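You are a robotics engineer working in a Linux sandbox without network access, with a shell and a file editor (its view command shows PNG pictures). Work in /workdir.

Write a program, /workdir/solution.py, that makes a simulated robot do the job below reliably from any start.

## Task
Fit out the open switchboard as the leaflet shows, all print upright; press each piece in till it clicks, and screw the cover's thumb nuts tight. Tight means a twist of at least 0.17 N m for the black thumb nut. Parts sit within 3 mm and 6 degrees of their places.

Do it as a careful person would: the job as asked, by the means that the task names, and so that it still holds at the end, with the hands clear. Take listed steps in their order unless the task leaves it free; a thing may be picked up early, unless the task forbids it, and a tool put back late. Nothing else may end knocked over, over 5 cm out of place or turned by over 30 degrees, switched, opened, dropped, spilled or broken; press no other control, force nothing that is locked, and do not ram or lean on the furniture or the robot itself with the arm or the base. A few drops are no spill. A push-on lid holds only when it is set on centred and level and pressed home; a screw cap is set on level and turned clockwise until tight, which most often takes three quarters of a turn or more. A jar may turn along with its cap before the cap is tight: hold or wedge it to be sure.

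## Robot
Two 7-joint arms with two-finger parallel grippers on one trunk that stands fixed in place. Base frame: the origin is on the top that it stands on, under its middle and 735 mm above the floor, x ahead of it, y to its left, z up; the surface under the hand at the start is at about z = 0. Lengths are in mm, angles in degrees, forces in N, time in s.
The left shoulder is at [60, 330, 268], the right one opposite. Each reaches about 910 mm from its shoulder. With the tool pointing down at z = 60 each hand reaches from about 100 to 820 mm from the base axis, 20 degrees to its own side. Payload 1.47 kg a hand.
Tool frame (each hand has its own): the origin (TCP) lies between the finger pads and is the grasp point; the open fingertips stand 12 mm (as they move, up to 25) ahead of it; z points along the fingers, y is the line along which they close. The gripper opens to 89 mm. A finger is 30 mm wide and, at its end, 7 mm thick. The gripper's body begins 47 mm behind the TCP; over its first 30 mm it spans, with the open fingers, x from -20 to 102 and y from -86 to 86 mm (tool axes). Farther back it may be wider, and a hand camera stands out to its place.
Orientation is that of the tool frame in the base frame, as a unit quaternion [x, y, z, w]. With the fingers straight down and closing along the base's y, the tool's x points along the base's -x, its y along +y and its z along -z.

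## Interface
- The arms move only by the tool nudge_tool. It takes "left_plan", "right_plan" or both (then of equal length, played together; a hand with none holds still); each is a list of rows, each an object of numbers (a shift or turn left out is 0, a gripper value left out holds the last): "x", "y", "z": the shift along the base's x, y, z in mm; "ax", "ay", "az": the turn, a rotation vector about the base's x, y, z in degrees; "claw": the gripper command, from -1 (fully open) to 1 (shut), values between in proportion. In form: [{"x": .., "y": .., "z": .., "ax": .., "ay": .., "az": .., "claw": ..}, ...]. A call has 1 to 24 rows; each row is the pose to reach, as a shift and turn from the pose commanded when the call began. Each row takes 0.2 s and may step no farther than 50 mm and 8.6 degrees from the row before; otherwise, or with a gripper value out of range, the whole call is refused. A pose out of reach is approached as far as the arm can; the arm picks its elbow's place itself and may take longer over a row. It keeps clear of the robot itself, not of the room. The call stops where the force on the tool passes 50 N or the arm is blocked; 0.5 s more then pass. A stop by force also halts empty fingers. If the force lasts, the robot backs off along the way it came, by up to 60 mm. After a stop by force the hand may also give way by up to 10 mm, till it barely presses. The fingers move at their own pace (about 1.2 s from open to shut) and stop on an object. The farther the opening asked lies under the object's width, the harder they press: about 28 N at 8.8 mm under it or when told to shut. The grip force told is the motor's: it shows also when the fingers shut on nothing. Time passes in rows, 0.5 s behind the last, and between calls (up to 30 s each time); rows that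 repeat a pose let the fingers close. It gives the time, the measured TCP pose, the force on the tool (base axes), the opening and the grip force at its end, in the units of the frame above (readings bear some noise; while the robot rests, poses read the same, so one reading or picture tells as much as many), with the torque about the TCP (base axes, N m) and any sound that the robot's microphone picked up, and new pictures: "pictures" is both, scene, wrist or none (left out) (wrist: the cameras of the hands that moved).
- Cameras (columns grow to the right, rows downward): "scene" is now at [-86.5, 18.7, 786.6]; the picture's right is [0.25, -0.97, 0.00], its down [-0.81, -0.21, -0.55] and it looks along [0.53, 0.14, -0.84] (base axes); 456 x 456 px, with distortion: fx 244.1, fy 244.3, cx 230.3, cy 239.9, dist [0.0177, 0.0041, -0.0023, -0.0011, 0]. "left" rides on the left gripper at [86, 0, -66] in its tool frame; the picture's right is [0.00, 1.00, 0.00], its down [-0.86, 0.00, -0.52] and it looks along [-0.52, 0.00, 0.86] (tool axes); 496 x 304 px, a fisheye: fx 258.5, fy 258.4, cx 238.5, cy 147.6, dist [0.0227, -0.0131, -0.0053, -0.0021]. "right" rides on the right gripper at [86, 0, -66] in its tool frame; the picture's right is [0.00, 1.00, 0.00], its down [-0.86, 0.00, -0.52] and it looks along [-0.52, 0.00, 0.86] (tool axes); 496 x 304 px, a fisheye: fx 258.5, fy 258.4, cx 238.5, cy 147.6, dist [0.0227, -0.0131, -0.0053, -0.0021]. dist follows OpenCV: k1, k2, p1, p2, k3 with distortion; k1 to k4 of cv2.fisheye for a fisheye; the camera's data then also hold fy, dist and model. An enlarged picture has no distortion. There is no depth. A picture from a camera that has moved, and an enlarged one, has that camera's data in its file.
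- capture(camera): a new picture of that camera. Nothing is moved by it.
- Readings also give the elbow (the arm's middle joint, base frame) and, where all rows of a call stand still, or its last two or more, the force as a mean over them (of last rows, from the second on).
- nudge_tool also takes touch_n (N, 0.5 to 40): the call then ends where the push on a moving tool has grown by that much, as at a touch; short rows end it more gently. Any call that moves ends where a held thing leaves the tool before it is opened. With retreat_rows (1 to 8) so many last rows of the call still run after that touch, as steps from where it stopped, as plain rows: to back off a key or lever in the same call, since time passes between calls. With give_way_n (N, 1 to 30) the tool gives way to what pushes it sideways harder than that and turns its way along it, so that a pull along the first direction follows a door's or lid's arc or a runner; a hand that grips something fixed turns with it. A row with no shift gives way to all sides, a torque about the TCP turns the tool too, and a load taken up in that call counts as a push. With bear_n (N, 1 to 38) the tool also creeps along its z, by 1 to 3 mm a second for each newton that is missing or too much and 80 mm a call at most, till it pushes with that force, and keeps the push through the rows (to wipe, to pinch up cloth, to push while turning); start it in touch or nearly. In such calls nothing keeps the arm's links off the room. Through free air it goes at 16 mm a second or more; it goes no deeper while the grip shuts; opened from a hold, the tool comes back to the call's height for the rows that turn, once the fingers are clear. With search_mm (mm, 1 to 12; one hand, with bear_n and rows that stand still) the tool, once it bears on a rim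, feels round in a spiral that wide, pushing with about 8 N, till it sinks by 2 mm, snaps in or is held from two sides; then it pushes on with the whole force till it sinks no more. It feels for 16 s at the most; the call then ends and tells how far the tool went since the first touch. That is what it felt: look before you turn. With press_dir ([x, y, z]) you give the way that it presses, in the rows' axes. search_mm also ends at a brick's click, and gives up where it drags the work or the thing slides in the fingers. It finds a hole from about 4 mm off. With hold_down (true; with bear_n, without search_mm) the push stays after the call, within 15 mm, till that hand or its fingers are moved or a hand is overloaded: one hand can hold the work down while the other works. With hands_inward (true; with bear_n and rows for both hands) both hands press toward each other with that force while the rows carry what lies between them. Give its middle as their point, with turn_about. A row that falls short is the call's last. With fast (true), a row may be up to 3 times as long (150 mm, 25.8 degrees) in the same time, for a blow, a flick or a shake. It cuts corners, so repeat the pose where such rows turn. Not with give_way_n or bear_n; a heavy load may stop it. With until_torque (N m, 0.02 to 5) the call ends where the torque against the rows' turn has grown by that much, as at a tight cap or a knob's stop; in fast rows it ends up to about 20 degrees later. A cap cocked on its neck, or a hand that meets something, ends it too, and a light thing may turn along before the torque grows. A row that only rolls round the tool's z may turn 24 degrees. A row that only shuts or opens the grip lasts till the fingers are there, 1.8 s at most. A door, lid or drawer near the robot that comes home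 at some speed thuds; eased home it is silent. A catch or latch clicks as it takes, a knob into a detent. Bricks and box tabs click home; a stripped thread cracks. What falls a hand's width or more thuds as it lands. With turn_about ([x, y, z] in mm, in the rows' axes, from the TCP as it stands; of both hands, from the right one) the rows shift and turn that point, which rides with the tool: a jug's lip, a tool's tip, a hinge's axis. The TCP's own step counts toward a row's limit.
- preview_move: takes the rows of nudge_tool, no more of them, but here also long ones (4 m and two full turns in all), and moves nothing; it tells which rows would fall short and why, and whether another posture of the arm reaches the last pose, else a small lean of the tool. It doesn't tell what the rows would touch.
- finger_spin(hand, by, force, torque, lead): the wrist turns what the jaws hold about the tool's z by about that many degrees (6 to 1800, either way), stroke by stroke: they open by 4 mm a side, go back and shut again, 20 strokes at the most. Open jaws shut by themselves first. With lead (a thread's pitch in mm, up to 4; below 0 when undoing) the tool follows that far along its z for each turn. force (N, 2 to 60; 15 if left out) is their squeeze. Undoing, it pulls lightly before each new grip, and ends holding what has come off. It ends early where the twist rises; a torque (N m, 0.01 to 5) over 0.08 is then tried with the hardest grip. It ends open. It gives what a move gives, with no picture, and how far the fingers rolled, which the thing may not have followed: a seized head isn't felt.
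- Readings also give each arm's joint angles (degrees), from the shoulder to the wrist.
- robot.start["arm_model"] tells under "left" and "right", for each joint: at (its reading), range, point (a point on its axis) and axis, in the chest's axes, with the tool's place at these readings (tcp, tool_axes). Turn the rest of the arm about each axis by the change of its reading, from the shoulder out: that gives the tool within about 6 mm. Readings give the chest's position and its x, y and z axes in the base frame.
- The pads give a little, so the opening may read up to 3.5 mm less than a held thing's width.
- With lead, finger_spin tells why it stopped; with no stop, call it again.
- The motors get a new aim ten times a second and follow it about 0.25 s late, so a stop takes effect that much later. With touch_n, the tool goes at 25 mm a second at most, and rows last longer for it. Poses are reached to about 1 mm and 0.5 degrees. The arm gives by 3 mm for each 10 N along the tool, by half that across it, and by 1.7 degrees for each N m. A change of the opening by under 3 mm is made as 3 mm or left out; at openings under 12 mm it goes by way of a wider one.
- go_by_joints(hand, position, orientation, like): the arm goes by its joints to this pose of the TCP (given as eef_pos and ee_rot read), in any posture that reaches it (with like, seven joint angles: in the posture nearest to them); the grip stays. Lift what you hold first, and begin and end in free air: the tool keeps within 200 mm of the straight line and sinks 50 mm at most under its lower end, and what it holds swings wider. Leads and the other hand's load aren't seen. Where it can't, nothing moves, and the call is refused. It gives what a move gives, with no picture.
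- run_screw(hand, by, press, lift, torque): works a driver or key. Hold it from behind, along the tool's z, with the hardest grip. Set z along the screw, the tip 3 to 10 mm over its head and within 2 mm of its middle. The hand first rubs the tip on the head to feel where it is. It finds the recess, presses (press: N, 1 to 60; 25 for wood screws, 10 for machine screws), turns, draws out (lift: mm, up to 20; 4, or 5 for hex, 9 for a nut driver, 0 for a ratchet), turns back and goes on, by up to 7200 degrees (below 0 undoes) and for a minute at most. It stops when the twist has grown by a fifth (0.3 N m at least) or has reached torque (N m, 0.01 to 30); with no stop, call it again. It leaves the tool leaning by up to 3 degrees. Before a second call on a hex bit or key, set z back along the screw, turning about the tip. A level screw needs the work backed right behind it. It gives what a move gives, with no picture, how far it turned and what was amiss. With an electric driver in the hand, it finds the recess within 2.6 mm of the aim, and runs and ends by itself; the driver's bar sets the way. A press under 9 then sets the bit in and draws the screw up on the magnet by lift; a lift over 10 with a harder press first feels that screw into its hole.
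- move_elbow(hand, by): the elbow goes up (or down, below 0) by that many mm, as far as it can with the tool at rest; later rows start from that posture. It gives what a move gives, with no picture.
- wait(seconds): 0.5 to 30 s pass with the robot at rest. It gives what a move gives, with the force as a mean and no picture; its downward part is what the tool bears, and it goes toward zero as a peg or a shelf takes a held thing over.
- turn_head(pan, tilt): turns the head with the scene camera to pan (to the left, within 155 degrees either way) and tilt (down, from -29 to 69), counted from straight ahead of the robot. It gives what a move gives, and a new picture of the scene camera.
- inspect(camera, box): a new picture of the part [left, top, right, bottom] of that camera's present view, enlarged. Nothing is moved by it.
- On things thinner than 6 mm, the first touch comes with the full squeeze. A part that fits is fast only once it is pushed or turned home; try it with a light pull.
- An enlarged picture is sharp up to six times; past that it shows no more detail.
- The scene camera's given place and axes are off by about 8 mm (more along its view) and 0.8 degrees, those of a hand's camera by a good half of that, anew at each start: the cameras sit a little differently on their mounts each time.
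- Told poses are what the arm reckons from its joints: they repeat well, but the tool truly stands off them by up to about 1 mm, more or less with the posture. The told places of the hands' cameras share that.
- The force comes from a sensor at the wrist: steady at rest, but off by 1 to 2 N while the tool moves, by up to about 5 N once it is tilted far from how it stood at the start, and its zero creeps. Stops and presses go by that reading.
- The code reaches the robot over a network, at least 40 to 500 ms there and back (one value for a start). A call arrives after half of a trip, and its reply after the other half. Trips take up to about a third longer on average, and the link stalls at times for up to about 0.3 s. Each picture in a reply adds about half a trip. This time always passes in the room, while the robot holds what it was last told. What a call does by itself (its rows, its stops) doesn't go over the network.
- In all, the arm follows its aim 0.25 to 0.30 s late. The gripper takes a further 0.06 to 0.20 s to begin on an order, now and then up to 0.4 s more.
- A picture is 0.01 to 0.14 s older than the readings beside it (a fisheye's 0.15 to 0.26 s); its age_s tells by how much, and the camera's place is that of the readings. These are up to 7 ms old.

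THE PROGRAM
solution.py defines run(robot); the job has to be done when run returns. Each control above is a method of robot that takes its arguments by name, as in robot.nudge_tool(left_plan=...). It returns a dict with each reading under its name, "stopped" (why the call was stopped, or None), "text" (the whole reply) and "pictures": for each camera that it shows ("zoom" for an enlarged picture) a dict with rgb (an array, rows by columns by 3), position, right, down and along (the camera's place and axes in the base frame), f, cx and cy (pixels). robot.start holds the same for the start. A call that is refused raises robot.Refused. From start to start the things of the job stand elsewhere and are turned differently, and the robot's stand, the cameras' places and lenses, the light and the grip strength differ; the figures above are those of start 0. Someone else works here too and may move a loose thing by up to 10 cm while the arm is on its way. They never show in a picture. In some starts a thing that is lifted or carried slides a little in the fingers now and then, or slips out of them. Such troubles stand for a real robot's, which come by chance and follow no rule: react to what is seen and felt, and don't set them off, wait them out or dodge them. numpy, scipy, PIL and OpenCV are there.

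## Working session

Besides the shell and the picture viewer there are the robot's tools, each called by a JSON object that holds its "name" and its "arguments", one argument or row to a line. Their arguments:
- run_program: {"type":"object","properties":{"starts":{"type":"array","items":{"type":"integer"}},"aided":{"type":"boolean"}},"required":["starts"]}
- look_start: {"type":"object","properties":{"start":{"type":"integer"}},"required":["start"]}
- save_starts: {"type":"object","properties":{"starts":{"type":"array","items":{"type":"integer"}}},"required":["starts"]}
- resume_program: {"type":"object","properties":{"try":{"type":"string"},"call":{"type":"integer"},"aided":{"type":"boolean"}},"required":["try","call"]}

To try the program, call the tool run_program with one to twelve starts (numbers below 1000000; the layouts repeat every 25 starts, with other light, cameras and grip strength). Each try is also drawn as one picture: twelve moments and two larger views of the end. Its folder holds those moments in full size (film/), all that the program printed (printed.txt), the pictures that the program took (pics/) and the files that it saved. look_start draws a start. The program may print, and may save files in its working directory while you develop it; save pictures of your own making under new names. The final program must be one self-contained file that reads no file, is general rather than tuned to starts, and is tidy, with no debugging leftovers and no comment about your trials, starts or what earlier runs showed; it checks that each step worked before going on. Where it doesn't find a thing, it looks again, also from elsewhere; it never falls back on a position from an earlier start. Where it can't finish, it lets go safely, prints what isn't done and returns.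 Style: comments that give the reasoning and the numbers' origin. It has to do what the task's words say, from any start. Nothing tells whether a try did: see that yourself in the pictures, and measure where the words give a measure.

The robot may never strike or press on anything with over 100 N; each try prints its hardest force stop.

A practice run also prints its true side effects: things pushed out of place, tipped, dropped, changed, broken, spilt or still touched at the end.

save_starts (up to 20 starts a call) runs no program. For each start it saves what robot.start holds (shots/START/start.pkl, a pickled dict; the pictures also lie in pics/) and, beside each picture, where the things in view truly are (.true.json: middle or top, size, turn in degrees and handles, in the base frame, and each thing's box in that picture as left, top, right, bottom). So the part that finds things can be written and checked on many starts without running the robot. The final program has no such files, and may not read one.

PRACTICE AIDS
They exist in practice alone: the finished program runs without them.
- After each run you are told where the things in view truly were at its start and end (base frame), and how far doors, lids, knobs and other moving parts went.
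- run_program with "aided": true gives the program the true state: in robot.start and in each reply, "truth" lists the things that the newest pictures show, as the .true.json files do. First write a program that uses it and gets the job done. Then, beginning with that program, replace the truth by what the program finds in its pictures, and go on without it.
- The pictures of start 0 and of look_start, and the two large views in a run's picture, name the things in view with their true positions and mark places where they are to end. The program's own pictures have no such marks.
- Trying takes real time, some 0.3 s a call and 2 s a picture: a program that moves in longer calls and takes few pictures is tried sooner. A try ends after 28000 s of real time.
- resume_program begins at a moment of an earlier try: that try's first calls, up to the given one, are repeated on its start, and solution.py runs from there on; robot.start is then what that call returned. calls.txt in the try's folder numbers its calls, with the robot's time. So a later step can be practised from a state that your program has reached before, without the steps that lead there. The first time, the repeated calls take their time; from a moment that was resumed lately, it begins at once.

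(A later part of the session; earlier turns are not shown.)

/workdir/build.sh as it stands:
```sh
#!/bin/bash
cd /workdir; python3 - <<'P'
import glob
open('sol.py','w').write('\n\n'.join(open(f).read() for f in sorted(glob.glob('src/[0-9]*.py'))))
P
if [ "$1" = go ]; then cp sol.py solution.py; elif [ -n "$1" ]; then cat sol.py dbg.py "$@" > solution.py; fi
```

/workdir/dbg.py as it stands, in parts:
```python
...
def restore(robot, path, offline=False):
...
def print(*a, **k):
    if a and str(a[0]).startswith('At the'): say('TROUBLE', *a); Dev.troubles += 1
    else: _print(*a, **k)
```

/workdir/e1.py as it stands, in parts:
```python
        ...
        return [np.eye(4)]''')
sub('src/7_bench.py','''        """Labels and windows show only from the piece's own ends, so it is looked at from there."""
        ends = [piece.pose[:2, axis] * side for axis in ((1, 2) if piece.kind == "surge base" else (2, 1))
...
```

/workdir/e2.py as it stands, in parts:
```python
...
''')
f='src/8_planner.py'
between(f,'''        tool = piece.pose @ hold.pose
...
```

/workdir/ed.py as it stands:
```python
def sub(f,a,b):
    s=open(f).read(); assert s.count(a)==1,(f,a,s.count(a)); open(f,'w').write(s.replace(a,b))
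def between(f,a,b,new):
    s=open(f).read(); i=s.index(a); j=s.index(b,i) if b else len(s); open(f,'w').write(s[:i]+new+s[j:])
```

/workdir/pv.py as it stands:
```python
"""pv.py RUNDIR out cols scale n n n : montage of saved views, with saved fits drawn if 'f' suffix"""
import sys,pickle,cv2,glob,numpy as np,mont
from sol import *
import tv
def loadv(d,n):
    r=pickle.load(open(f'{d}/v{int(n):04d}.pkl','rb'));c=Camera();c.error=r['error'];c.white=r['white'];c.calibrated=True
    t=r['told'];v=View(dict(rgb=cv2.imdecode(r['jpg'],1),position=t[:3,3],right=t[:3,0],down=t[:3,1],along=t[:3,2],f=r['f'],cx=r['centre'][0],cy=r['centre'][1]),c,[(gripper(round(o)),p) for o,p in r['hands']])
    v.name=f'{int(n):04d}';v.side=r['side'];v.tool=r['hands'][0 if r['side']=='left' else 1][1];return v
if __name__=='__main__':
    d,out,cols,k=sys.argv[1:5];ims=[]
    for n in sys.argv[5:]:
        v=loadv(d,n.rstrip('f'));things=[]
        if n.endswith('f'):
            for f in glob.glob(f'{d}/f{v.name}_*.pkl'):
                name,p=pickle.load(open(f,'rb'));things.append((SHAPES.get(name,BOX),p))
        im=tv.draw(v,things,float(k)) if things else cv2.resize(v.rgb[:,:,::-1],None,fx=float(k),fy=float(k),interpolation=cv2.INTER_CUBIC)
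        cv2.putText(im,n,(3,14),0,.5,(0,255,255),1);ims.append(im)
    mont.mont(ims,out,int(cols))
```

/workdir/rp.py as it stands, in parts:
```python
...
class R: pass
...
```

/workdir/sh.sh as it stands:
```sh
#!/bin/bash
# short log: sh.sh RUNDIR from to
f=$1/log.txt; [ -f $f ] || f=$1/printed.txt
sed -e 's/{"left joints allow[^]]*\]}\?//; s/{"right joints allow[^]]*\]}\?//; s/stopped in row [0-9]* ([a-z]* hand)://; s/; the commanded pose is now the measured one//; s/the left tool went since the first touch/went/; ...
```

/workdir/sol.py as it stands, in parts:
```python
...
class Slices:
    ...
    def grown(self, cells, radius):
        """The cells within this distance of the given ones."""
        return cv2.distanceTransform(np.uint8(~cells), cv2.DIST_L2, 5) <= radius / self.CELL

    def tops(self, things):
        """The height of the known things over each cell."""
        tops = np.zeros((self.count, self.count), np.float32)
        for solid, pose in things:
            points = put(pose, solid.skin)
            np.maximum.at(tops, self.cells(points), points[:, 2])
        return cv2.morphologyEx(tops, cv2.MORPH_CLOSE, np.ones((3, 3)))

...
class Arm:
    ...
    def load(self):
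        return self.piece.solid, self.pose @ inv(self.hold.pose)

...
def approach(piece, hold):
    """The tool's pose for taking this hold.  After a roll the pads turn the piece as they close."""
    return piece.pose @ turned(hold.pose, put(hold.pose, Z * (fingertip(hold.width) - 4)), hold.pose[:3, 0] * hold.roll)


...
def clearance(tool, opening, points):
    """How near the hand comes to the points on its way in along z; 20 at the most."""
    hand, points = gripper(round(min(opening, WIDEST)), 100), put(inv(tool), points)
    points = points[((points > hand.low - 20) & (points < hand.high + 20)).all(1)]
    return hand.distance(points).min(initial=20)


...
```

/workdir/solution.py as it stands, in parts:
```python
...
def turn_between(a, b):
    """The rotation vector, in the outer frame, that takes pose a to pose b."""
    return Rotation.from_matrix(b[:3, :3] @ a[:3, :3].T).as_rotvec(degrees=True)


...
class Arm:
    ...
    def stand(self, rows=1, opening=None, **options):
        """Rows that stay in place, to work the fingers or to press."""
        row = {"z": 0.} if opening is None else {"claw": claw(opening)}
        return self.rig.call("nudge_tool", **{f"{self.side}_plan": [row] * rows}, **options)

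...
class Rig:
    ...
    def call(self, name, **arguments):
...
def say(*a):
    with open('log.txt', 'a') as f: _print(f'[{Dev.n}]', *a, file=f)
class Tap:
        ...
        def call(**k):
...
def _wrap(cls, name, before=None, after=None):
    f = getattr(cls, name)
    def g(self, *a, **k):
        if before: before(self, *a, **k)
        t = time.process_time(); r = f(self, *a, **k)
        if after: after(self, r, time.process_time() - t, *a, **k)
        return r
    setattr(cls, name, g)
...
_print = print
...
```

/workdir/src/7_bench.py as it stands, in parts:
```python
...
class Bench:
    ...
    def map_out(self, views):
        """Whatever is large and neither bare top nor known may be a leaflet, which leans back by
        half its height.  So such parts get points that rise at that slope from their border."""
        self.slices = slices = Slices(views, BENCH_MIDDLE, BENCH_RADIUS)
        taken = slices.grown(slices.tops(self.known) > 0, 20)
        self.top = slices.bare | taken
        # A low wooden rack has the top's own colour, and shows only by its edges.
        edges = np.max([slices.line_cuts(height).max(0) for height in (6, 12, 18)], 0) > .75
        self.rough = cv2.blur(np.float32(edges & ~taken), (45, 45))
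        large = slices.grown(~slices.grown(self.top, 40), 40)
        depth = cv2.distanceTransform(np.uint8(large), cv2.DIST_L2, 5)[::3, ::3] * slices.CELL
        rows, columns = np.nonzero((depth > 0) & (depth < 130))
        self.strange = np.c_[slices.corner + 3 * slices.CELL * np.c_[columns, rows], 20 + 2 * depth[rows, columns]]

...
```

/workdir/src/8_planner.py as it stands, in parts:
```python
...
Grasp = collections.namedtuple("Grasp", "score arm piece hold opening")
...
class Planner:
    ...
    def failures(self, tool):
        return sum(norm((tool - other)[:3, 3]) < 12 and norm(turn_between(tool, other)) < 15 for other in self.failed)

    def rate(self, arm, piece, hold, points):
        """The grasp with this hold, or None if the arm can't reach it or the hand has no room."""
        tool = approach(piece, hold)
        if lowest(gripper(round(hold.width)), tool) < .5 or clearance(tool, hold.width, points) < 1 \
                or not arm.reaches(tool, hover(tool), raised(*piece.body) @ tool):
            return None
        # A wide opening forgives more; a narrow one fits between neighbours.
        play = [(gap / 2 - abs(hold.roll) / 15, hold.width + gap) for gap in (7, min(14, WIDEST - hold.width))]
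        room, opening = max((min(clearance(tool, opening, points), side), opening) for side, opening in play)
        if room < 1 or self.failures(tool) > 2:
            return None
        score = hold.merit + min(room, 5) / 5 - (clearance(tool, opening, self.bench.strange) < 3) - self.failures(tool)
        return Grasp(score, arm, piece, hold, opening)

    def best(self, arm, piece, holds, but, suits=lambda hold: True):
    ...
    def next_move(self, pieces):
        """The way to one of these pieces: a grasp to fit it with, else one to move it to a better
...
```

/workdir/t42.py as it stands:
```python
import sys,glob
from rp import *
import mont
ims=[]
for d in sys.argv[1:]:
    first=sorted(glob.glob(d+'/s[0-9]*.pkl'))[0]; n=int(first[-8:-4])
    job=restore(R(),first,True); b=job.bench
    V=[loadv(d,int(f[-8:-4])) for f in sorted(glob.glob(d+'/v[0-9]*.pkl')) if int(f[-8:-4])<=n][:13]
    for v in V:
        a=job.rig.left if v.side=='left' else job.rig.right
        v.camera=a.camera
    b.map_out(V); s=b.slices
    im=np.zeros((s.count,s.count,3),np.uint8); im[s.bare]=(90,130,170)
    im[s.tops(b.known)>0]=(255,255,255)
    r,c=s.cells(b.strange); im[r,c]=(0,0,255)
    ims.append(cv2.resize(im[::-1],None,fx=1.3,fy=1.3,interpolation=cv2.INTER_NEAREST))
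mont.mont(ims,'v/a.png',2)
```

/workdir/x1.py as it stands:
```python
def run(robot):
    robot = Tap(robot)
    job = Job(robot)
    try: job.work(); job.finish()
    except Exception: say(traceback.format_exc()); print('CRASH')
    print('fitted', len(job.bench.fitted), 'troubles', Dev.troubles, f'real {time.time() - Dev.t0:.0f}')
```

View /workdir/v/a.png

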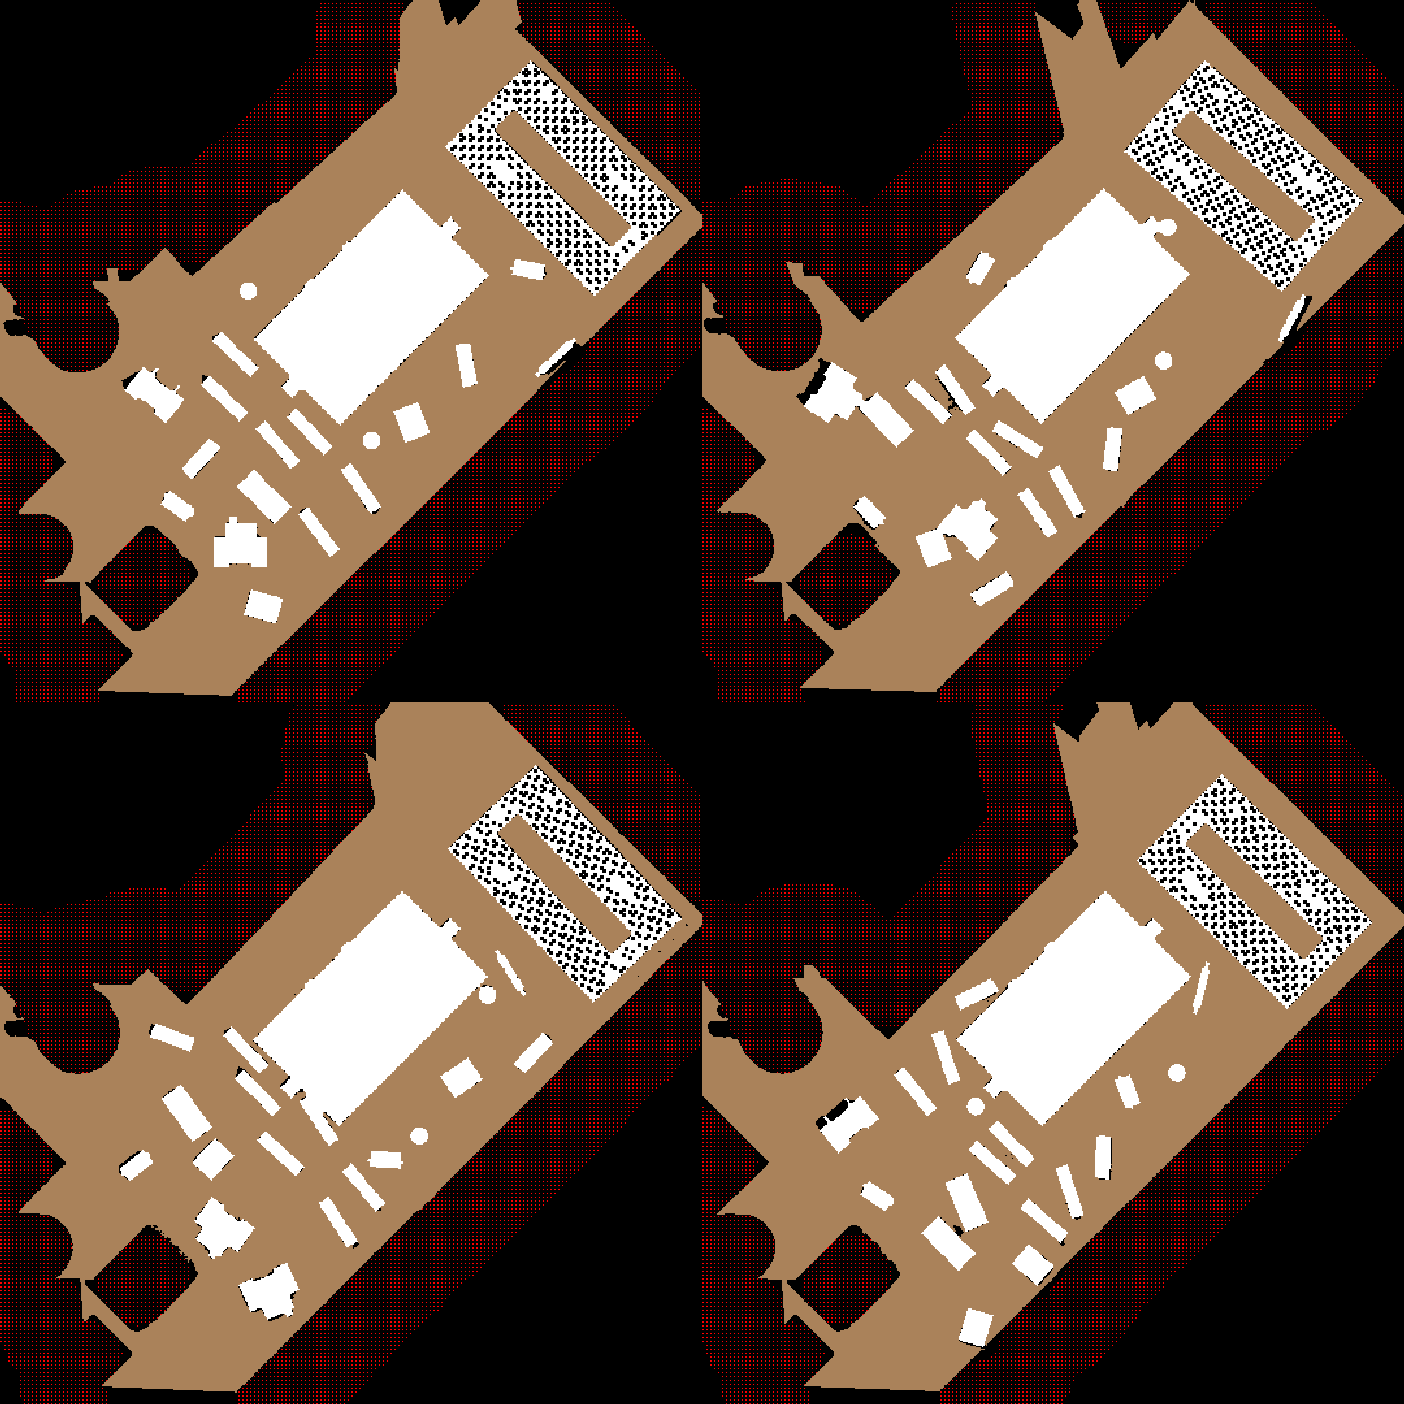

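```bash
cd /workdir; ./sh.sh runs/031_start60 255 345 260 | grep -v "go_by_" | head -80; cat t38.py
```

```text
[255] t506 l T8 [462.6 319.8 96. ] [-66.2 0.1 96. ] F [-0.1, -0.2, -1.9] o 44.8 g 27.1 
[255] miss [-0.1 -0.5 -0.4] [ 0.1 -0.1 0.1]
[256] sight leakage switch 0.73 col 0.74 tool on piece [-1.6 -0.4 0.3] [-0.6 0.7 0.1]
[256] fit aim box 0.66 shift [-0.6 1.2 0.2] turn [ 0. -0. -0.1]
[257] t508 l T5 [460.3 318.7 76.2] [-68.6 0.9 76.2] F [0.2, 0.1, -0.3] o 44.8 g 26.6 TOUCH 
[257] miss [0.4 0.7 3.6] [-0.4 0. -0.2]
[258] t510 l {'bear_n': 10, 'give_way_n': 2} [460.5 318.9 76. ] [-68.4 0.9 76. ] F [0.1, -0.4, 6.6] o 44.8 g 27.4 
[259] t513 l {'bear_n': 20, 'give_way_n': 2} [459.9 318.6 75. ] [-69. 1.1 75. ] F [-0.9, -0.1, 17.1] o 44.8 g 27.4 {'heard': 'snap'}
[260] t515 l {'bear_n': 1, 'give_way_n': 1} [459.8 318.6 75. ] [-69.1 1.2 75. ] F [1.5, 0.6, -2.5] o 44.8 g 27.2 
[261] t516 l {'open': 53.8} [459.8 318.6 75. ] [-69.1 1.2 75. ] F [0.0, 0.1, -0.2] o 53.6 g 0.0 
[262] t517 l [460.2 318.9 145.1] [-68.6 1.1 145.1] F [-0.1, -0.4, -0.1] o 53.2 g 0.3 
[262] PICK surge base right [179.9 236.3 17.8] score 1.85 merit 0.95 w 80.0 o 89.0 z [ 0. -0. -10.]
[265] TROUBLE At the surge base: it found no way there; nothing moved.
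[265] PICK surge base right [179.9 236.3 17.8] score 1.85 merit 0.95 w 80.0 o 89.0 z [ 0. -0. -10.]
[269] TROUBLE At the surge base: it found no way there; nothing moved.
[269] PICK surge base right [179.9 236.3 17.8] score 1.85 merit 0.95 w 80.0 o 89.0 z [ 0. -0. -10.]
[272] TROUBLE At the surge base: it found no way there; nothing moved.
[272] PICK surge base right [179.9 236.3 17.8] score 1.85 merit 0.95 w 80.0 o 89.0 z [ 0. -0. -10.]
[275] TROUBLE At the surge base: it found no way there; nothing moved.
[275] PICK surge base right [179.9 236.3 17.8] score 1.42 merit 0.52 w 80.0 o 89.0 z [ 2.3 2.9 -9.3]
[278] t551 r {'open': 89.0} [153.7 203.1 132.3] [-366.7 137.1 132.3] F [0.2, -0.3, 0.3] o 88.8 g 0.2 
[280] t556 r T8 [176.5 231.3 42.5] [-330.6 140.8 42.5] F [0.2, -0.2, 0.2] o 88.8 g 0.0 
[280] miss [-5.4 -7.2 20.7] [0.3 0.1 0.1]
[280] TROUBLE At the surge base: the right hand stopped short: None.
[281] t557 r [154.3 202.3 131.2] [-366.8 136.1 131.2] F [0.2, -0.2, -0.1] o 88.8 g 0.1 
[281] LOOKAROUND [176.5 231.3 42.5]
[292] search 1s missing [] cover [804. 565. 11.] [0 0 1] 0.51; cartridge [344. -92. 7.] [1 0 0] 0.00; cartridge [571. 190. 7.] [1 0 0] 0.02; nut [510. 162. 8.] [0 0 1] 1.00; green breaker [429. 23. 37.] [0 0 1] 0.44; blue breaker [493. 90. 37.] [0 0 1] 0.43; b
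[292] PICK surge base right [181.2 236.6 17.8] score 1.42 merit 0.52 w 80.0 o 89.0 z [ 2.3 2.9 -9.3]
[295] t586 r {'open': 89.0} [154.4 203.1 132. ] [-366.2 136.6 132. ] F [0.3, 0.0, 0.2] o 88.8 g 0.1 
[297] t591 r T8 [179.9 232.8 40.3] [-327.1 139.4 40.3] F [0.2, -0.2, 0.3] o 88.8 g 0.0 
[297] miss [-3.9 -5.5 18.5] [-0.1 -0.1 -0. ]
[297] TROUBLE At the surge base: the right hand stopped short: None.
[298] t592 r [156.7 203.5 131.9] [-364.3 135.3 131.9] F [0.2, -0.4, 0.3] o 88.8 g 0.1 
[298] LOOKAROUND [179.9 232.8 40.3]
[309] search 1s missing [] cover [804. 565. 11.] [0 0 1] 0.51; cartridge [344. -92. 7.] [1 0 0] 0.00; cartridge [571. 190. 7.] [1 0 0] 0.02; nut [510. 162. 8.] [0 0 1] 1.00; green breaker [429. 23. 37.] [0 0 1] 0.44; blue breaker [493. 90. 37.] [0 0 1] 0.43; b
[309] PICK surge base right [180.9 236.8 17.8] score 1.39 merit 0.49 w 80.0 o 89.0 z [-2.3 -2.9 -9.3]
[312] t619 r {'open': 89.0} [207.4 269.8 132.4] [-281.5 146. 132.4] F [0.1, -0.4, 0.1] o 88.8 g 0.1 
[314] t623 r T8 [187.1 243.3 48.5] [-314.6 141.7 48.5] F [0.3, -0.6, 0.1] o 88.8 g 0.1 
[314] miss [ 6.4 8.2 26.7] [-0.1 -0. 0. ]
[314] TROUBLE At the surge base: the right hand stopped short: None.
[315] t624 r [208.4 270. 131.8] [-280.6 145.4 131.8] F [0.0, -0.5, -0.2] o 88.8 g 0.0 
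[315] LOOKAROUND [187.1 243.3 48.5]
[326] search 1s missing [] cover [804. 565. 11.] [0 0 1] 0.51; cartridge [344. -92. 7.] [1 0 0] 0.00; cartridge [571. 190. 7.] [1 0 0] 0.02; nut [510. 162. 8.] [0 0 1] 1.00; green breaker [429. 23. 37.] [0 0 1] 0.44; blue breaker [493. 90. 37.] [0 0 1] 0.43; b
[326] PICK surge base right [180.9 236.4 17.8] score 1.46 merit 0.46 w 36.0 o 50.0 z [ 0. -0. -10.]
[329] t656 r {'open': 50.0} [178.4 233.3 133.6] [-327.8 140.9 133.6] F [0.2, -0.5, -0.2] o 50.0 g 0.1 
[331] t661 r T8 [178.7 233.9 32.5] [-327.2 141.1 32.5] F [0.2, -0.6, 0.1] o 50.0 g 0.1 
[331] miss [-0.1 -0.3 0.1] [-0.4 0.3 -0.2]
[332] t662 r {'open': 0.0} [178.8 233.9 32.4] [-327.1 141. 32.4] F [0.3, -0.7, 0.4] o 35.6 g 28.0 
[333] t664 r [178.8 233.7 132.7] [-327.3 140.9 132.7] F [0.1, -0.5, -0.8] o 35.6 g 28.5 
[333] HANDOVER
[334] DROP surge base [302.1 156.6 149. ] in box frame [-295.1 -0.9 149. ]
[335] t668 r {'open': 50.0} [298.8 145.3 158.6] [-305.5 -6.6 158.6] F [0.4, -0.6, 0.1] o 50.0 g 0.0 
[335] TROUBLE At the surge base: the surge base has left the fingers.
[336] t669 r [291.1 104.9 215.1] [-339.6 -29.6 215.1] F [0.3, -0.3, 0.3] o 50.0 g 0.1 
[336] LOOKAROUND [302. 156.7 149. ]
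from rp import *
for d,n in (('runs/031_start74',223),('runs/031_start60',280),('runs/031_start60',297),('runs/031_start60',314),('runs/029_start24',150)):
    job=restore(R(),f'{d}/s{n:04d}.pkl',True); l,r=job.rig.arms
    print(n,l.angles,r.angles,r.pose[:3,3],r.pose[:3,0],r.pose[:3,2],r.reading('opening'))
    def near(A,B):
        D=cdist(A[:,:3],B[:,:3])-A[:,3:]-B[:,3]; i,j=np.unravel_index(D.argmin(),D.shape); return D.min().round(1),i-len(A),A[i],j,B[j]
    print('  now',near(r.balls(r.angles),l.balls(l.angles)),near(r.balls(r.angles),HEAD_POLE)[0])
    print('  ',[t for t in job.rig.last['text'].split('\n') if 'reach' in t])
```

```bash
cd /workdir; cp -r src src_bak4; python3 - <<'E'
from ed import *
sub('src/7_bench.py','''        large = slices.grown(~slices.grown(self.top, 40), 40)
''','''        large = slices.grown(~slices.grown(self.top, 40), 40)
        large |= slices.grown(large, 18) & ~slices.bare & ~slices.grown(tops > 0, 8)  # with its corners
''')
sub('src/7_bench.py','''        taken = slices.grown(slices.tops(self.known) > 0, 20)
''','''        tops = slices.tops(self.known)
        taken = slices.grown(tops > 0, 20)
''')
sub('src/8_planner.py','''        score = hold.merit + min(room, 5) / 5 - (clearance(tool, opening, self.bench.strange) < 3) - self.failures(tool)
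        return Grasp(score, arm, piece, hold, opening)
''','''        # An unknown patch may be only the floor beyond the bench; that is trusted less after a miss.
        risk = (clearance(tool, opening, self.bench.strange) < 3) * (1 + len(self.failed)) + self.failures(tool)
        return Grasp(hold.merit + min(room, 5) / 5 - risk, arm, piece, hold, opening)
''')
E
./build.sh; cat > t43.py <<'E'
import sys,glob
from rp import *
d='runs/031_start60'
first=sorted(glob.glob(d+'/s[0-9]*.pkl'))[0]; n=int(first[-8:-4])
job=restore(R(),first,True); b=job.bench
V=[loadv(d,int(f[-8:-4])) for f in sorted(glob.glob(d+'/v[0-9]*.pkl')) if int(f[-8:-4])<=n][:13]
for v in V: v.camera=(job.rig.left if v.side=='left' else job.rig.right).camera
b.map_out(V); strange=b.strange
for n in (1013,1041,1068):
    job=restore(R(),f'{d}/s{n:04d}.pkl',True); job.bench.strange=strange
    job.planner.failed=pickle.load(open(f'{d}/s{n:04d}.pkl','rb'))['failed']
    g=job.planner.next_move(job.bench.loose); t=approach(g.piece,g.hold)
    print(n,g.arm.side,g.score,g.hold.merit,g.hold.width,g.opening,t[:3,3],t[:3,2]*10,clearance(t,g.opening,strange))
E
python3 t43.py; python3 t42.py runs/031_start60 runs/031_start74
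```

```text
1013 right 1.0 1.0 23.0 37.0 [209.9  30.8  27. ] [ -0.   0. -10.] -7.0136025699468405
1041 left 0.8768438003220613 -0.12315619967793873 23.0 37.0 [227.5  25.6  31.8] [-3.6  1.1 -9.3] 3.4358301277129883
1068 left 0.8768438003220613 -0.12315619967793873 23.0 37.0 [227.4  25.4  31.8] [-3.6  1.1 -9.3] 3.2375305948668376
```

```bash
cd /workdir; ./sh.sh runs/031_start60 36 62 230 | head -50;  ./sh.sh runs/030_start24 120 135 200 | head -30; python3 pv.py runs/031_start60 v/a.png 3 0.9 $(ls runs/031_start60/v00[45]*.pkl | sed 's/.*v0*\([0-9]*\).pkl/\1/' | awk '$1>43' | head -6)
```

```text
[36] t50 go_by_ l [453.3 320.7 230.8] F [-0.3, 0.3, 0.2] o 88.8 g 0.1 
[38] t55 go_by_ l [524.5 340.2 239.6] F [-0.2, 0.1, 0.1] o 88.8 g 0.1 
[40] t58 go_by_ l [523.9 393. 239.4] F [0.0, 0.1, 0.1] o 88.8 g 0.0 
[41] box [509.3 366.8 0. ] [ 0. 0. 45.2] [(array([ 0.6, -4.9, 5. ]), array([-4.3, -0.8, -3.1])), (array([ 3.3, -3.1, -1.1]), array([ 2.1, -3.7, -0.4]))]
[41] search 17s missing [] cover [804. 565. 11.] [0 0 1] 0.51; cartridge [344. -93. 7.] [1 0 0] 0.00; green bar [656. 278. 5.] [0 1 0] 0.05; cartridge [572. 190. 7.] [1 0 0] 0.02; blue bar [248. 134. 6.] [0 1 0] 0.12; nut [510. 16
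[42] t80 go_by_ l [455.6 474.6 381. ] [ 38.7 114.1 381. ] F [-0.6, 0.2, 0.1] o 88.8 g 0.1 
[43] t83 go_by_ r [220.7 251.3 270.2] [-285.2 123.5 270.2] F [-0.1, -0.2, 0.0] o 88.8 g 0.2 
[44] sure blue bar 0.15
[44] PICK blue bar right [248.2 134.2 5.5] score 1.27 merit 0.27 w 64.0 o 78.0 z [ 0. -0. -10.]
[45] t86 go_by_ r [ 355.1 -331. 353.8] [-603.9 -382. 353.8] F [0.0, -0.1, -0.3] o 88.8 g 0.0 
[46] t88 go_by_ r [254.8 128.9 133.5] [-348.1 13.1 133.5] F [0.3, 0.0, 0.0] o 88.8 g 0.0 
[47] t90 r {'open': 78.0} [253.8 128.8 133.9] [-348.9 13.7 133.9] F [0.0, 0.0, -0.1] o 78.0 g 0.1 
[49] t96 r T8 [254.7 129.2 22.2] [-348. 13.4 22.2] F [0.0, 0.1, 0.1] o 78.0 g 0.1 
[49] miss [ 0.3 -0. 0.3] [-0.1 0. -0.1]
[50] t98 r {'open': 0.0} [254.6 129.9 23.7] [-347.5 13.9 23.7] F [-0.8, -1.0, 6.1] o 0.0 g 16.6 
[50] TROUBLE At the blue bar: the fingers stopped at 0.0 mm on the blue bar.
[51] t99 r {'open': 9.0} [254.2 129.4 24.7] [-348.2 13.9 24.7] F [-0.7, -0.8, 2.4] o 7.6 g 0.0 
[52] t101 r [254.5 129.1 131.5] [-348.2 13.4 131.5] F [-0.2, 0.0, -0.1] o 8.0 g 0.1 
[52] LOOKAROUND [254.4 129.2 21.9]
[53] t103 go_by_ r [ 354.5 -329.9 353.7] [-603.5 -380.8 353.7] F [0.2, 0.1, -0.3] o 8.0 g 0.0 
[54] t105 go_by_ l [281.2 168.4 306.8] [-301.5 22.2 306.8] F [-0.2, 0.1, -0.1] o 88.8 g 0.1 
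[56] t111 go_by_ l [247.8 215.1 297. ] [-291.9 78.8 297. ] F [-0.2, 0.2, 0.1] o 88.8 g 0.1 
[58] t113 go_by_ l [209.5 113.3 307.2] [-391.1 34.3 307.2] F [-0.1, 0.1, 0.2] o 88.8 g 0.0 
[60] t116 go_by_ l [255.4 81.1 306.7] [-381.6 -21. 306.7] F [-0.4, 0.3, 0.0] o 88.8 g 0.0 
[62] t118 go_by_ l [299.8 115.5 306.7] [-325.9 -28.3 306.7] F [-0.5, 0.0, -0.2] o 88.8 g 0.0 
[121] t236 go_by_ l [519.8 144.9 306.5] [-148.9 -164.2 306.5] F [0.3, 0.1, 0.1] o 19.6 g 0.0 
[123] t238 go_by_ l [565.8 176.4 306.6] [ -94.1 -174.5 306.6] F [0.4, -0.2, 0.0] o 19.6 g 0.0 
[124] check yellow breaker 0.74 col 0.96 [2.1 2.5 0. ] [-0. 0. 0.4]
[124] search 1s missing [] cover [771. 567. 11.] [0 0 1] 0.65; cartridge [605. 229. 7.] [-1 0 0] 0.02; cartridge [294. -6. 7.] [1 0 0] 0.02; nut [648. 282. 8.] [0 0 1] 1.00; leakage switch [355. 28. 1
[125] t242 go_by_ l [455.3 474.6 381.2] [ 39.2 114.2 381.2] F [0.4, 0.0, 0.1] o 19.6 g 0.0 
[126] t246 go_by_ r [434.5 185.7 269.8] [-180.2 -74.9 269.8] F [0.3, -0.1, 0.1] o 0.0 g 21.4 
[127] sure green bar 0.22
[127] PICK green bar right [552.2 164.2 5.5] score 1.35 merit 0.35 w 64.0 o 78.0 z [ -0. -0. -10.]
[128] t250 go_by_ r [552.1 163.8 134.1] [-112.7 -173.7 134.1] F [0.1, -0.1, 0.1] o 0.0 g 22.0 
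[129] t252 r {'open': 78.0} [551.9 163.8 133.8] [-112.8 -173.6 133.8] F [0.1, -0.1, 0.0] o 77.5 g 0.1 
[130] check cartridge 0.91 col 0.97 [-2.4 2.2 0. ] [-0. -0. 0.5]
[131] t258 r T8 [551.2 167.5 26. ] [-110.7 -170.4 26. ] F [-0.5, 0.4, 4.7] o 78.4 g 1.7 
[131] miss [0.4 2.3 4.1] [0.1 0.1 0.1]
[132] t258 r T8 [551.2 167.4 25.5] [-110.8 -170.5 25.5] F [0.0, 1.8, 7.8] o 79.2 g 3.4 
[132] miss [0.4 2.2 3.6] [ 0.5 -0.4 -0.2]
[133] t260 r {'open': 0.0} [554.7 168.2 36.1] [-107.7 -172.4 36.1] F [0.6, -0.4, 1.7] o 18.0 g 0.0 the held thing left the tool 
[133] TROUBLE At the green bar: the fingers stopped at 18.0 mm on the green bar.
[134] t262 r [552.9 167.1 131.9] [-109.8 -171.9 131.9] F [0.1, -0.2, 0.4] o 0.0 g 22.5 
[134] LOOKAROUND [550.8 165.2 21.9]
[135] t266 go_by_ r [ 354.7 -329.7 354.5] [-601.6 -382.2 354.5] F [0.0, -0.1, 0.4] o 0.0 g 22.6 
```

View /workdir/v/a.png

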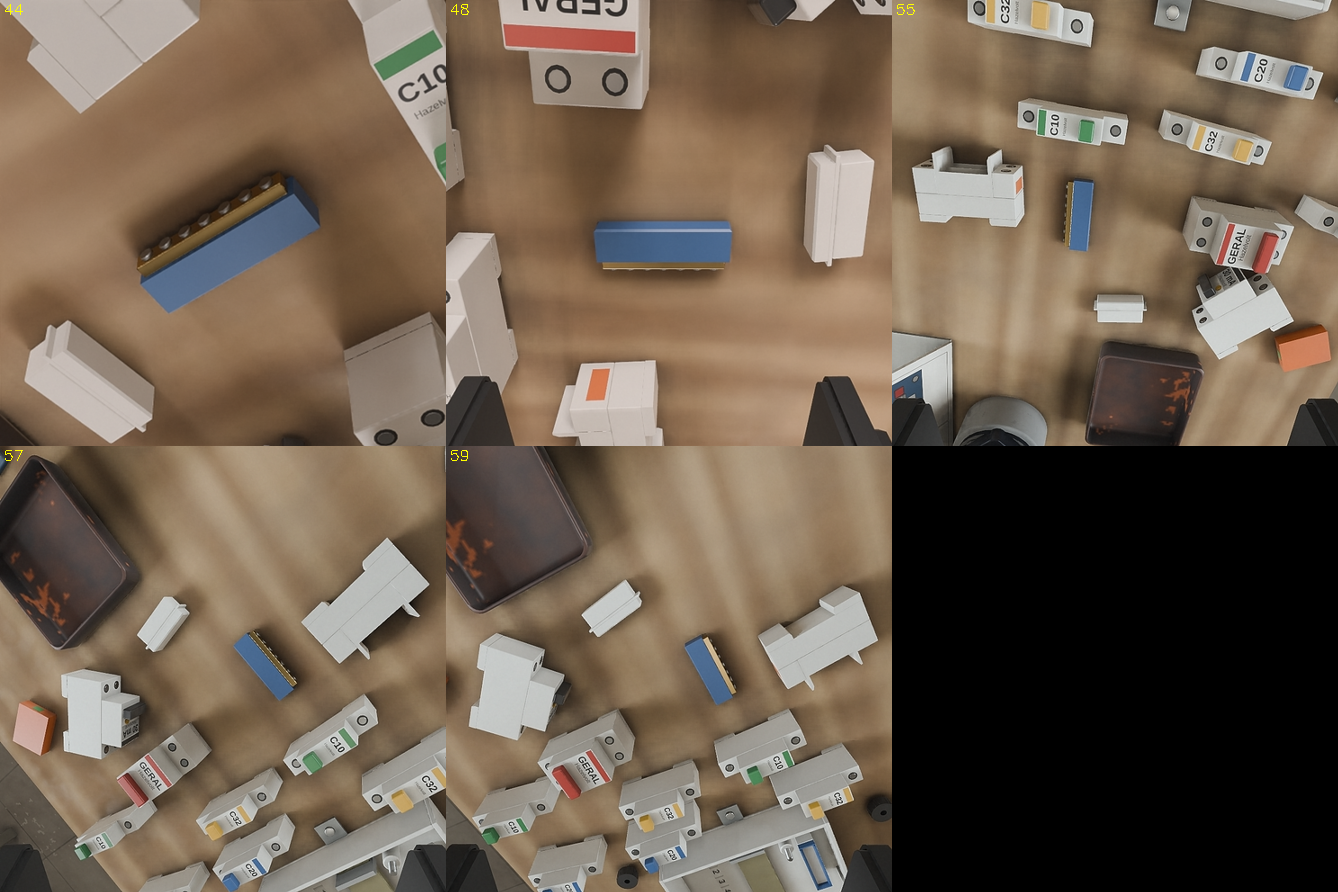

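```bash
cd /workdir; for r in 031_start60 031_start57 029_start22 029_start21; do grep -h "finger" runs/$r/log.txt | grep "\] *t" | cut -c1-330; done; ls runs/031_start60 | grep -v "^[vfs][0-9]"
```

```text
[819]   t1834 finger l {'by': 1080, 'force': 20, 'torque': 0.26, 'lead': 0.25} [373.6 296.3  93.7] [-145.6   46.7   93.7] F [0.1, -1.1, 0.2] o 36.4 g 0.1  {'fingers rolled': 970.0, 'strokes': 6}
[821]   t1896 finger l {'by': 1080, 'force': 20, 'torque': 0.26, 'lead': 0.25} [373.6 296.5  89.6] [-145.5   46.8   89.6] F [0.3, -1.1, 0.4] o 35.2 g 0.0  {'fingers rolled': 900.0, 'strokes': 6}
[823]   t1941 finger l {'by': 1080, 'force': 20, 'torque': 0.26, 'lead': 0.25} [373.8 296.2  91.3] [-145.5   46.5   91.3] F [0.3, -1.0, 0.7] o 35.6 g 0.1 the twist at the wrist rose to the torque asked for {'fingers rolled': 321.0, 'strokes': 5}
[959]   t2394 finger l {'by': 1080, 'force': 20, 'torque': 0.26, 'lead': 0.25} [580.6 503.   94.5] [146.9  45.3  94.5] F [0.0, -1.7, 0.1] o 35.2 g 0.0  {'fingers rolled': 1080.0, 'strokes': 7}
[961]   t2457 finger l {'by': 1080, 'force': 20, 'torque': 0.26, 'lead': 0.25} [580.  503.4  91.3] [146.8  46.1  91.3] F [-0.1, -1.9, -0.2] o 35.2 g 0.0  {'fingers rolled': 940.0, 'strokes': 6}
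[963]   t2484 finger l {'by': 1080, 'force': 20, 'torque': 0.26, 'lead': 0.25} [580.5 502.5  91.8] [146.5  45.1  91.8] F [-0.1, -1.7, -0.2] o 35.6 g 0.0 the twist at the wrist rose to the torque asked for {'fingers rolled': 145.0, 'strokes': 3}
[637]   t1478 finger l {'by': 1080, 'force': 20, 'torque': 0.26, 'lead': 0.25} [373.5 296.2  92.9] [-145.9   44.1   92.9] F [0.3, -0.2, 0.3] o 36.3 g 0.0  {'fingers rolled': 930.0, 'strokes': 6}
[638]   t1539 finger l {'by': 1080, 'force': 20, 'torque': 0.26, 'lead': 0.25} [374.4 296.2  90.4] [-145.3   43.5   90.4] F [0.0, -0.1, 0.4] o 35.2 g 0.1  {'fingers rolled': 940.0, 'strokes': 6}
[640]   t1576 finger l {'by': 1080, 'force': 20, 'torque': 0.26, 'lead': 0.25} [373.9 296.2  92.2] [-145.7   43.8   92.2] F [0.2, -0.4, 0.4] o 35.6 g 0.1 the twist at the wrist rose to the torque asked for {'fingers rolled': 321.0, 'strokes': 4}
[656]   t1678 finger l {'by': 1080, 'force': 20, 'torque': 0.26, 'lead': 0.25} [580.7 502.6  93.7] [146.5  43.5  93.7] F [0.2, -0.3, 0.2] o 37.3 g 0.1  {'fingers rolled': 910.0, 'strokes': 6}
[657]   t1740 finger l {'by': 1080, 'force': 20, 'torque': 0.26, 'lead': 0.25} [580.  502.6  92.8] [146.   44.   92.8] F [0.5, -0.3, 0.5] o 37.3 g 0.0  {'fingers rolled': 900.0, 'strokes': 6}
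[658]   t1777 finger l {'by': 1080, 'force': 20, 'torque': 0.26, 'lead': 0.25} [580.1 502.4  92. ] [145.9  43.8  92. ] F [0.0, -0.5, 0.5] o 35.2 g 0.0 the twist at the wrist rose to the torque asked for {'fingers rolled': 344.0, 'strokes': 4}
[512]   t1260 finger l {'by': 1080, 'force': 20, 'torque': 0.26, 'lead': 0.25} [373.7 296.1  93.1] [-146.7   44.1   93.1] F [0.3, 0.0, 0.2] o 35.3 g 0.0  {'fingers rolled': 970.0, 'strokes': 6}
[514]   t1322 finger l {'by': 1080, 'force': 20, 'torque': 0.26, 'lead': 0.25} [373.4 296.4  89.9] [-146.7   44.5   89.9] F [0.6, 0.1, 0.4] o 35.3 g 0.0  {'fingers rolled': 900.0, 'strokes': 6}
[516]   t1360 finger l {'by': 1080, 'force': 20, 'torque': 0.26, 'lead': 0.25} [374.  296.5  91.5] [-146.2   44.2   91.5] F [0.4, 0.0, 0.4] o 35.7 g 0.1 the twist at the wrist rose to the torque asked for {'fingers rolled': 322.0, 'strokes': 4}
[531]   t1455 finger l {'by': 1080, 'force': 20, 'torque': 0.26, 'lead': 0.25} [580.7 502.5  93.4] [145.6  43.7  93.4] F [0.4, 0.0, 0.3] o 38.1 g 0.0  {'fingers rolled': 1080.0, 'strokes': 7}
[533]   t1520 finger l {'by': 1080, 'force': 20, 'torque': 0.26, 'lead': 0.25} [580.5 502.2  91.3] [145.2  43.6  91.3] F [0.3, 0.1, 0.0] o 37.4 g 0.0  {'fingers rolled': 940.0, 'strokes': 6}
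[535]   t1546 finger l {'by': 1080, 'force': 20, 'torque': 0.26, 'lead': 0.25} [580.4 502.2  91.8] [145.2  43.7  91.8] F [0.4, 0.2, 0.0] o 37.4 g 0.0 the twist at the wrist rose to the torque asked for {'fingers rolled': 132.0, 'strokes': 3}
[417]   t893 finger l {'by': 1080, 'force': 20, 'torque': 0.26, 'lead': 0.25} [373.7 296.4  93.6] [-146.3   45.6   93.6] F [-0.3, -0.4, 0.1] o 37.7 g 0.1  {'fingers rolled': 930.0, 'strokes': 6}
[419]   t957 finger l {'by': 1080, 'force': 20, 'torque': 0.26, 'lead': 0.25} [374.3 297.1  91.3] [-145.3   45.6   91.3] F [-0.2, -0.6, 0.3] o 37.7 g 0.0  {'fingers rolled': 940.0, 'strokes': 6}
[421]   t993 finger l {'by': 1080, 'force': 20, 'torque': 0.26, 'lead': 0.25} [373.9 296.8  91. ] [-145.8   45.7   91. ] F [-0.4, -0.7, 0.1] o 35.3 g 0.1 the twist at the wrist rose to the torque asked for {'fingers rolled': 298.0, 'strokes': 4}
[436]   t1076 finger l {'by': 1080, 'force': 20, 'torque': 0.26, 'lead': 0.25} [579.6 503.   94.5] [145.4  45.5  94.5] F [-0.3, -0.5, 0.0] o 35.3 g 0.0  {'fingers rolled': 940.0, 'strokes': 6}
[438]   t1137 finger l {'by': 1080, 'force': 20, 'torque': 0.26, 'lead': 0.25} [580.3 503.5  90.6] [146.3  45.4  90.6] F [-0.5, -0.4, 0.1] o 35.3 g 0.0  {'fingers rolled': 900.0, 'strokes': 6}
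[440]   t1174 finger l {'by': 1080, 'force': 20, 'torque': 0.26, 'lead': 0.25} [579.9 503.6  91.9] [146.1  45.8  91.9] F [-0.5, -0.6, 0.2] o 35.5 g 0.1 the twist at the wrist rose to the torque asked for {'fingers rolled': 323.0, 'strokes': 4}
calls.txt
film
film.png
log.txt
pics
printed.txt
solution.py
start.pkl
```

```bash
cd /workdir; cat > x6.py <<'E'
# dev harness: after each nut, grips it again and notes the twist while turning on in small steps
def _twist(job, r, t, tool):
    arm = job.rig.left
    m0 = arm.stand(3)['left_moment'][2]
    arm.stand(opening=0); start = arm.pose; out = []
    for k in range(14):
        rep = job.rig.call('nudge_tool', left_plan=[{'az': -1.0}] * 3)
        out.append(f"{-turn_between(start, arm.pose)[2]:.1f}:{rep['left_moment'][2] - m0:.3f}")
        if abs(rep['left_moment'][2] - m0) > .33: break
    say('TWIST', ' '.join(out)); _print('twist', ' '.join(out))
    arm.stand(opening=36)
_wrap(Job, 'screw', after=_twist)
E
./build.sh x1.py x6.py; python3 -c "import ast;ast.parse(open('solution.py').read())"
```

```text
(no output)
```

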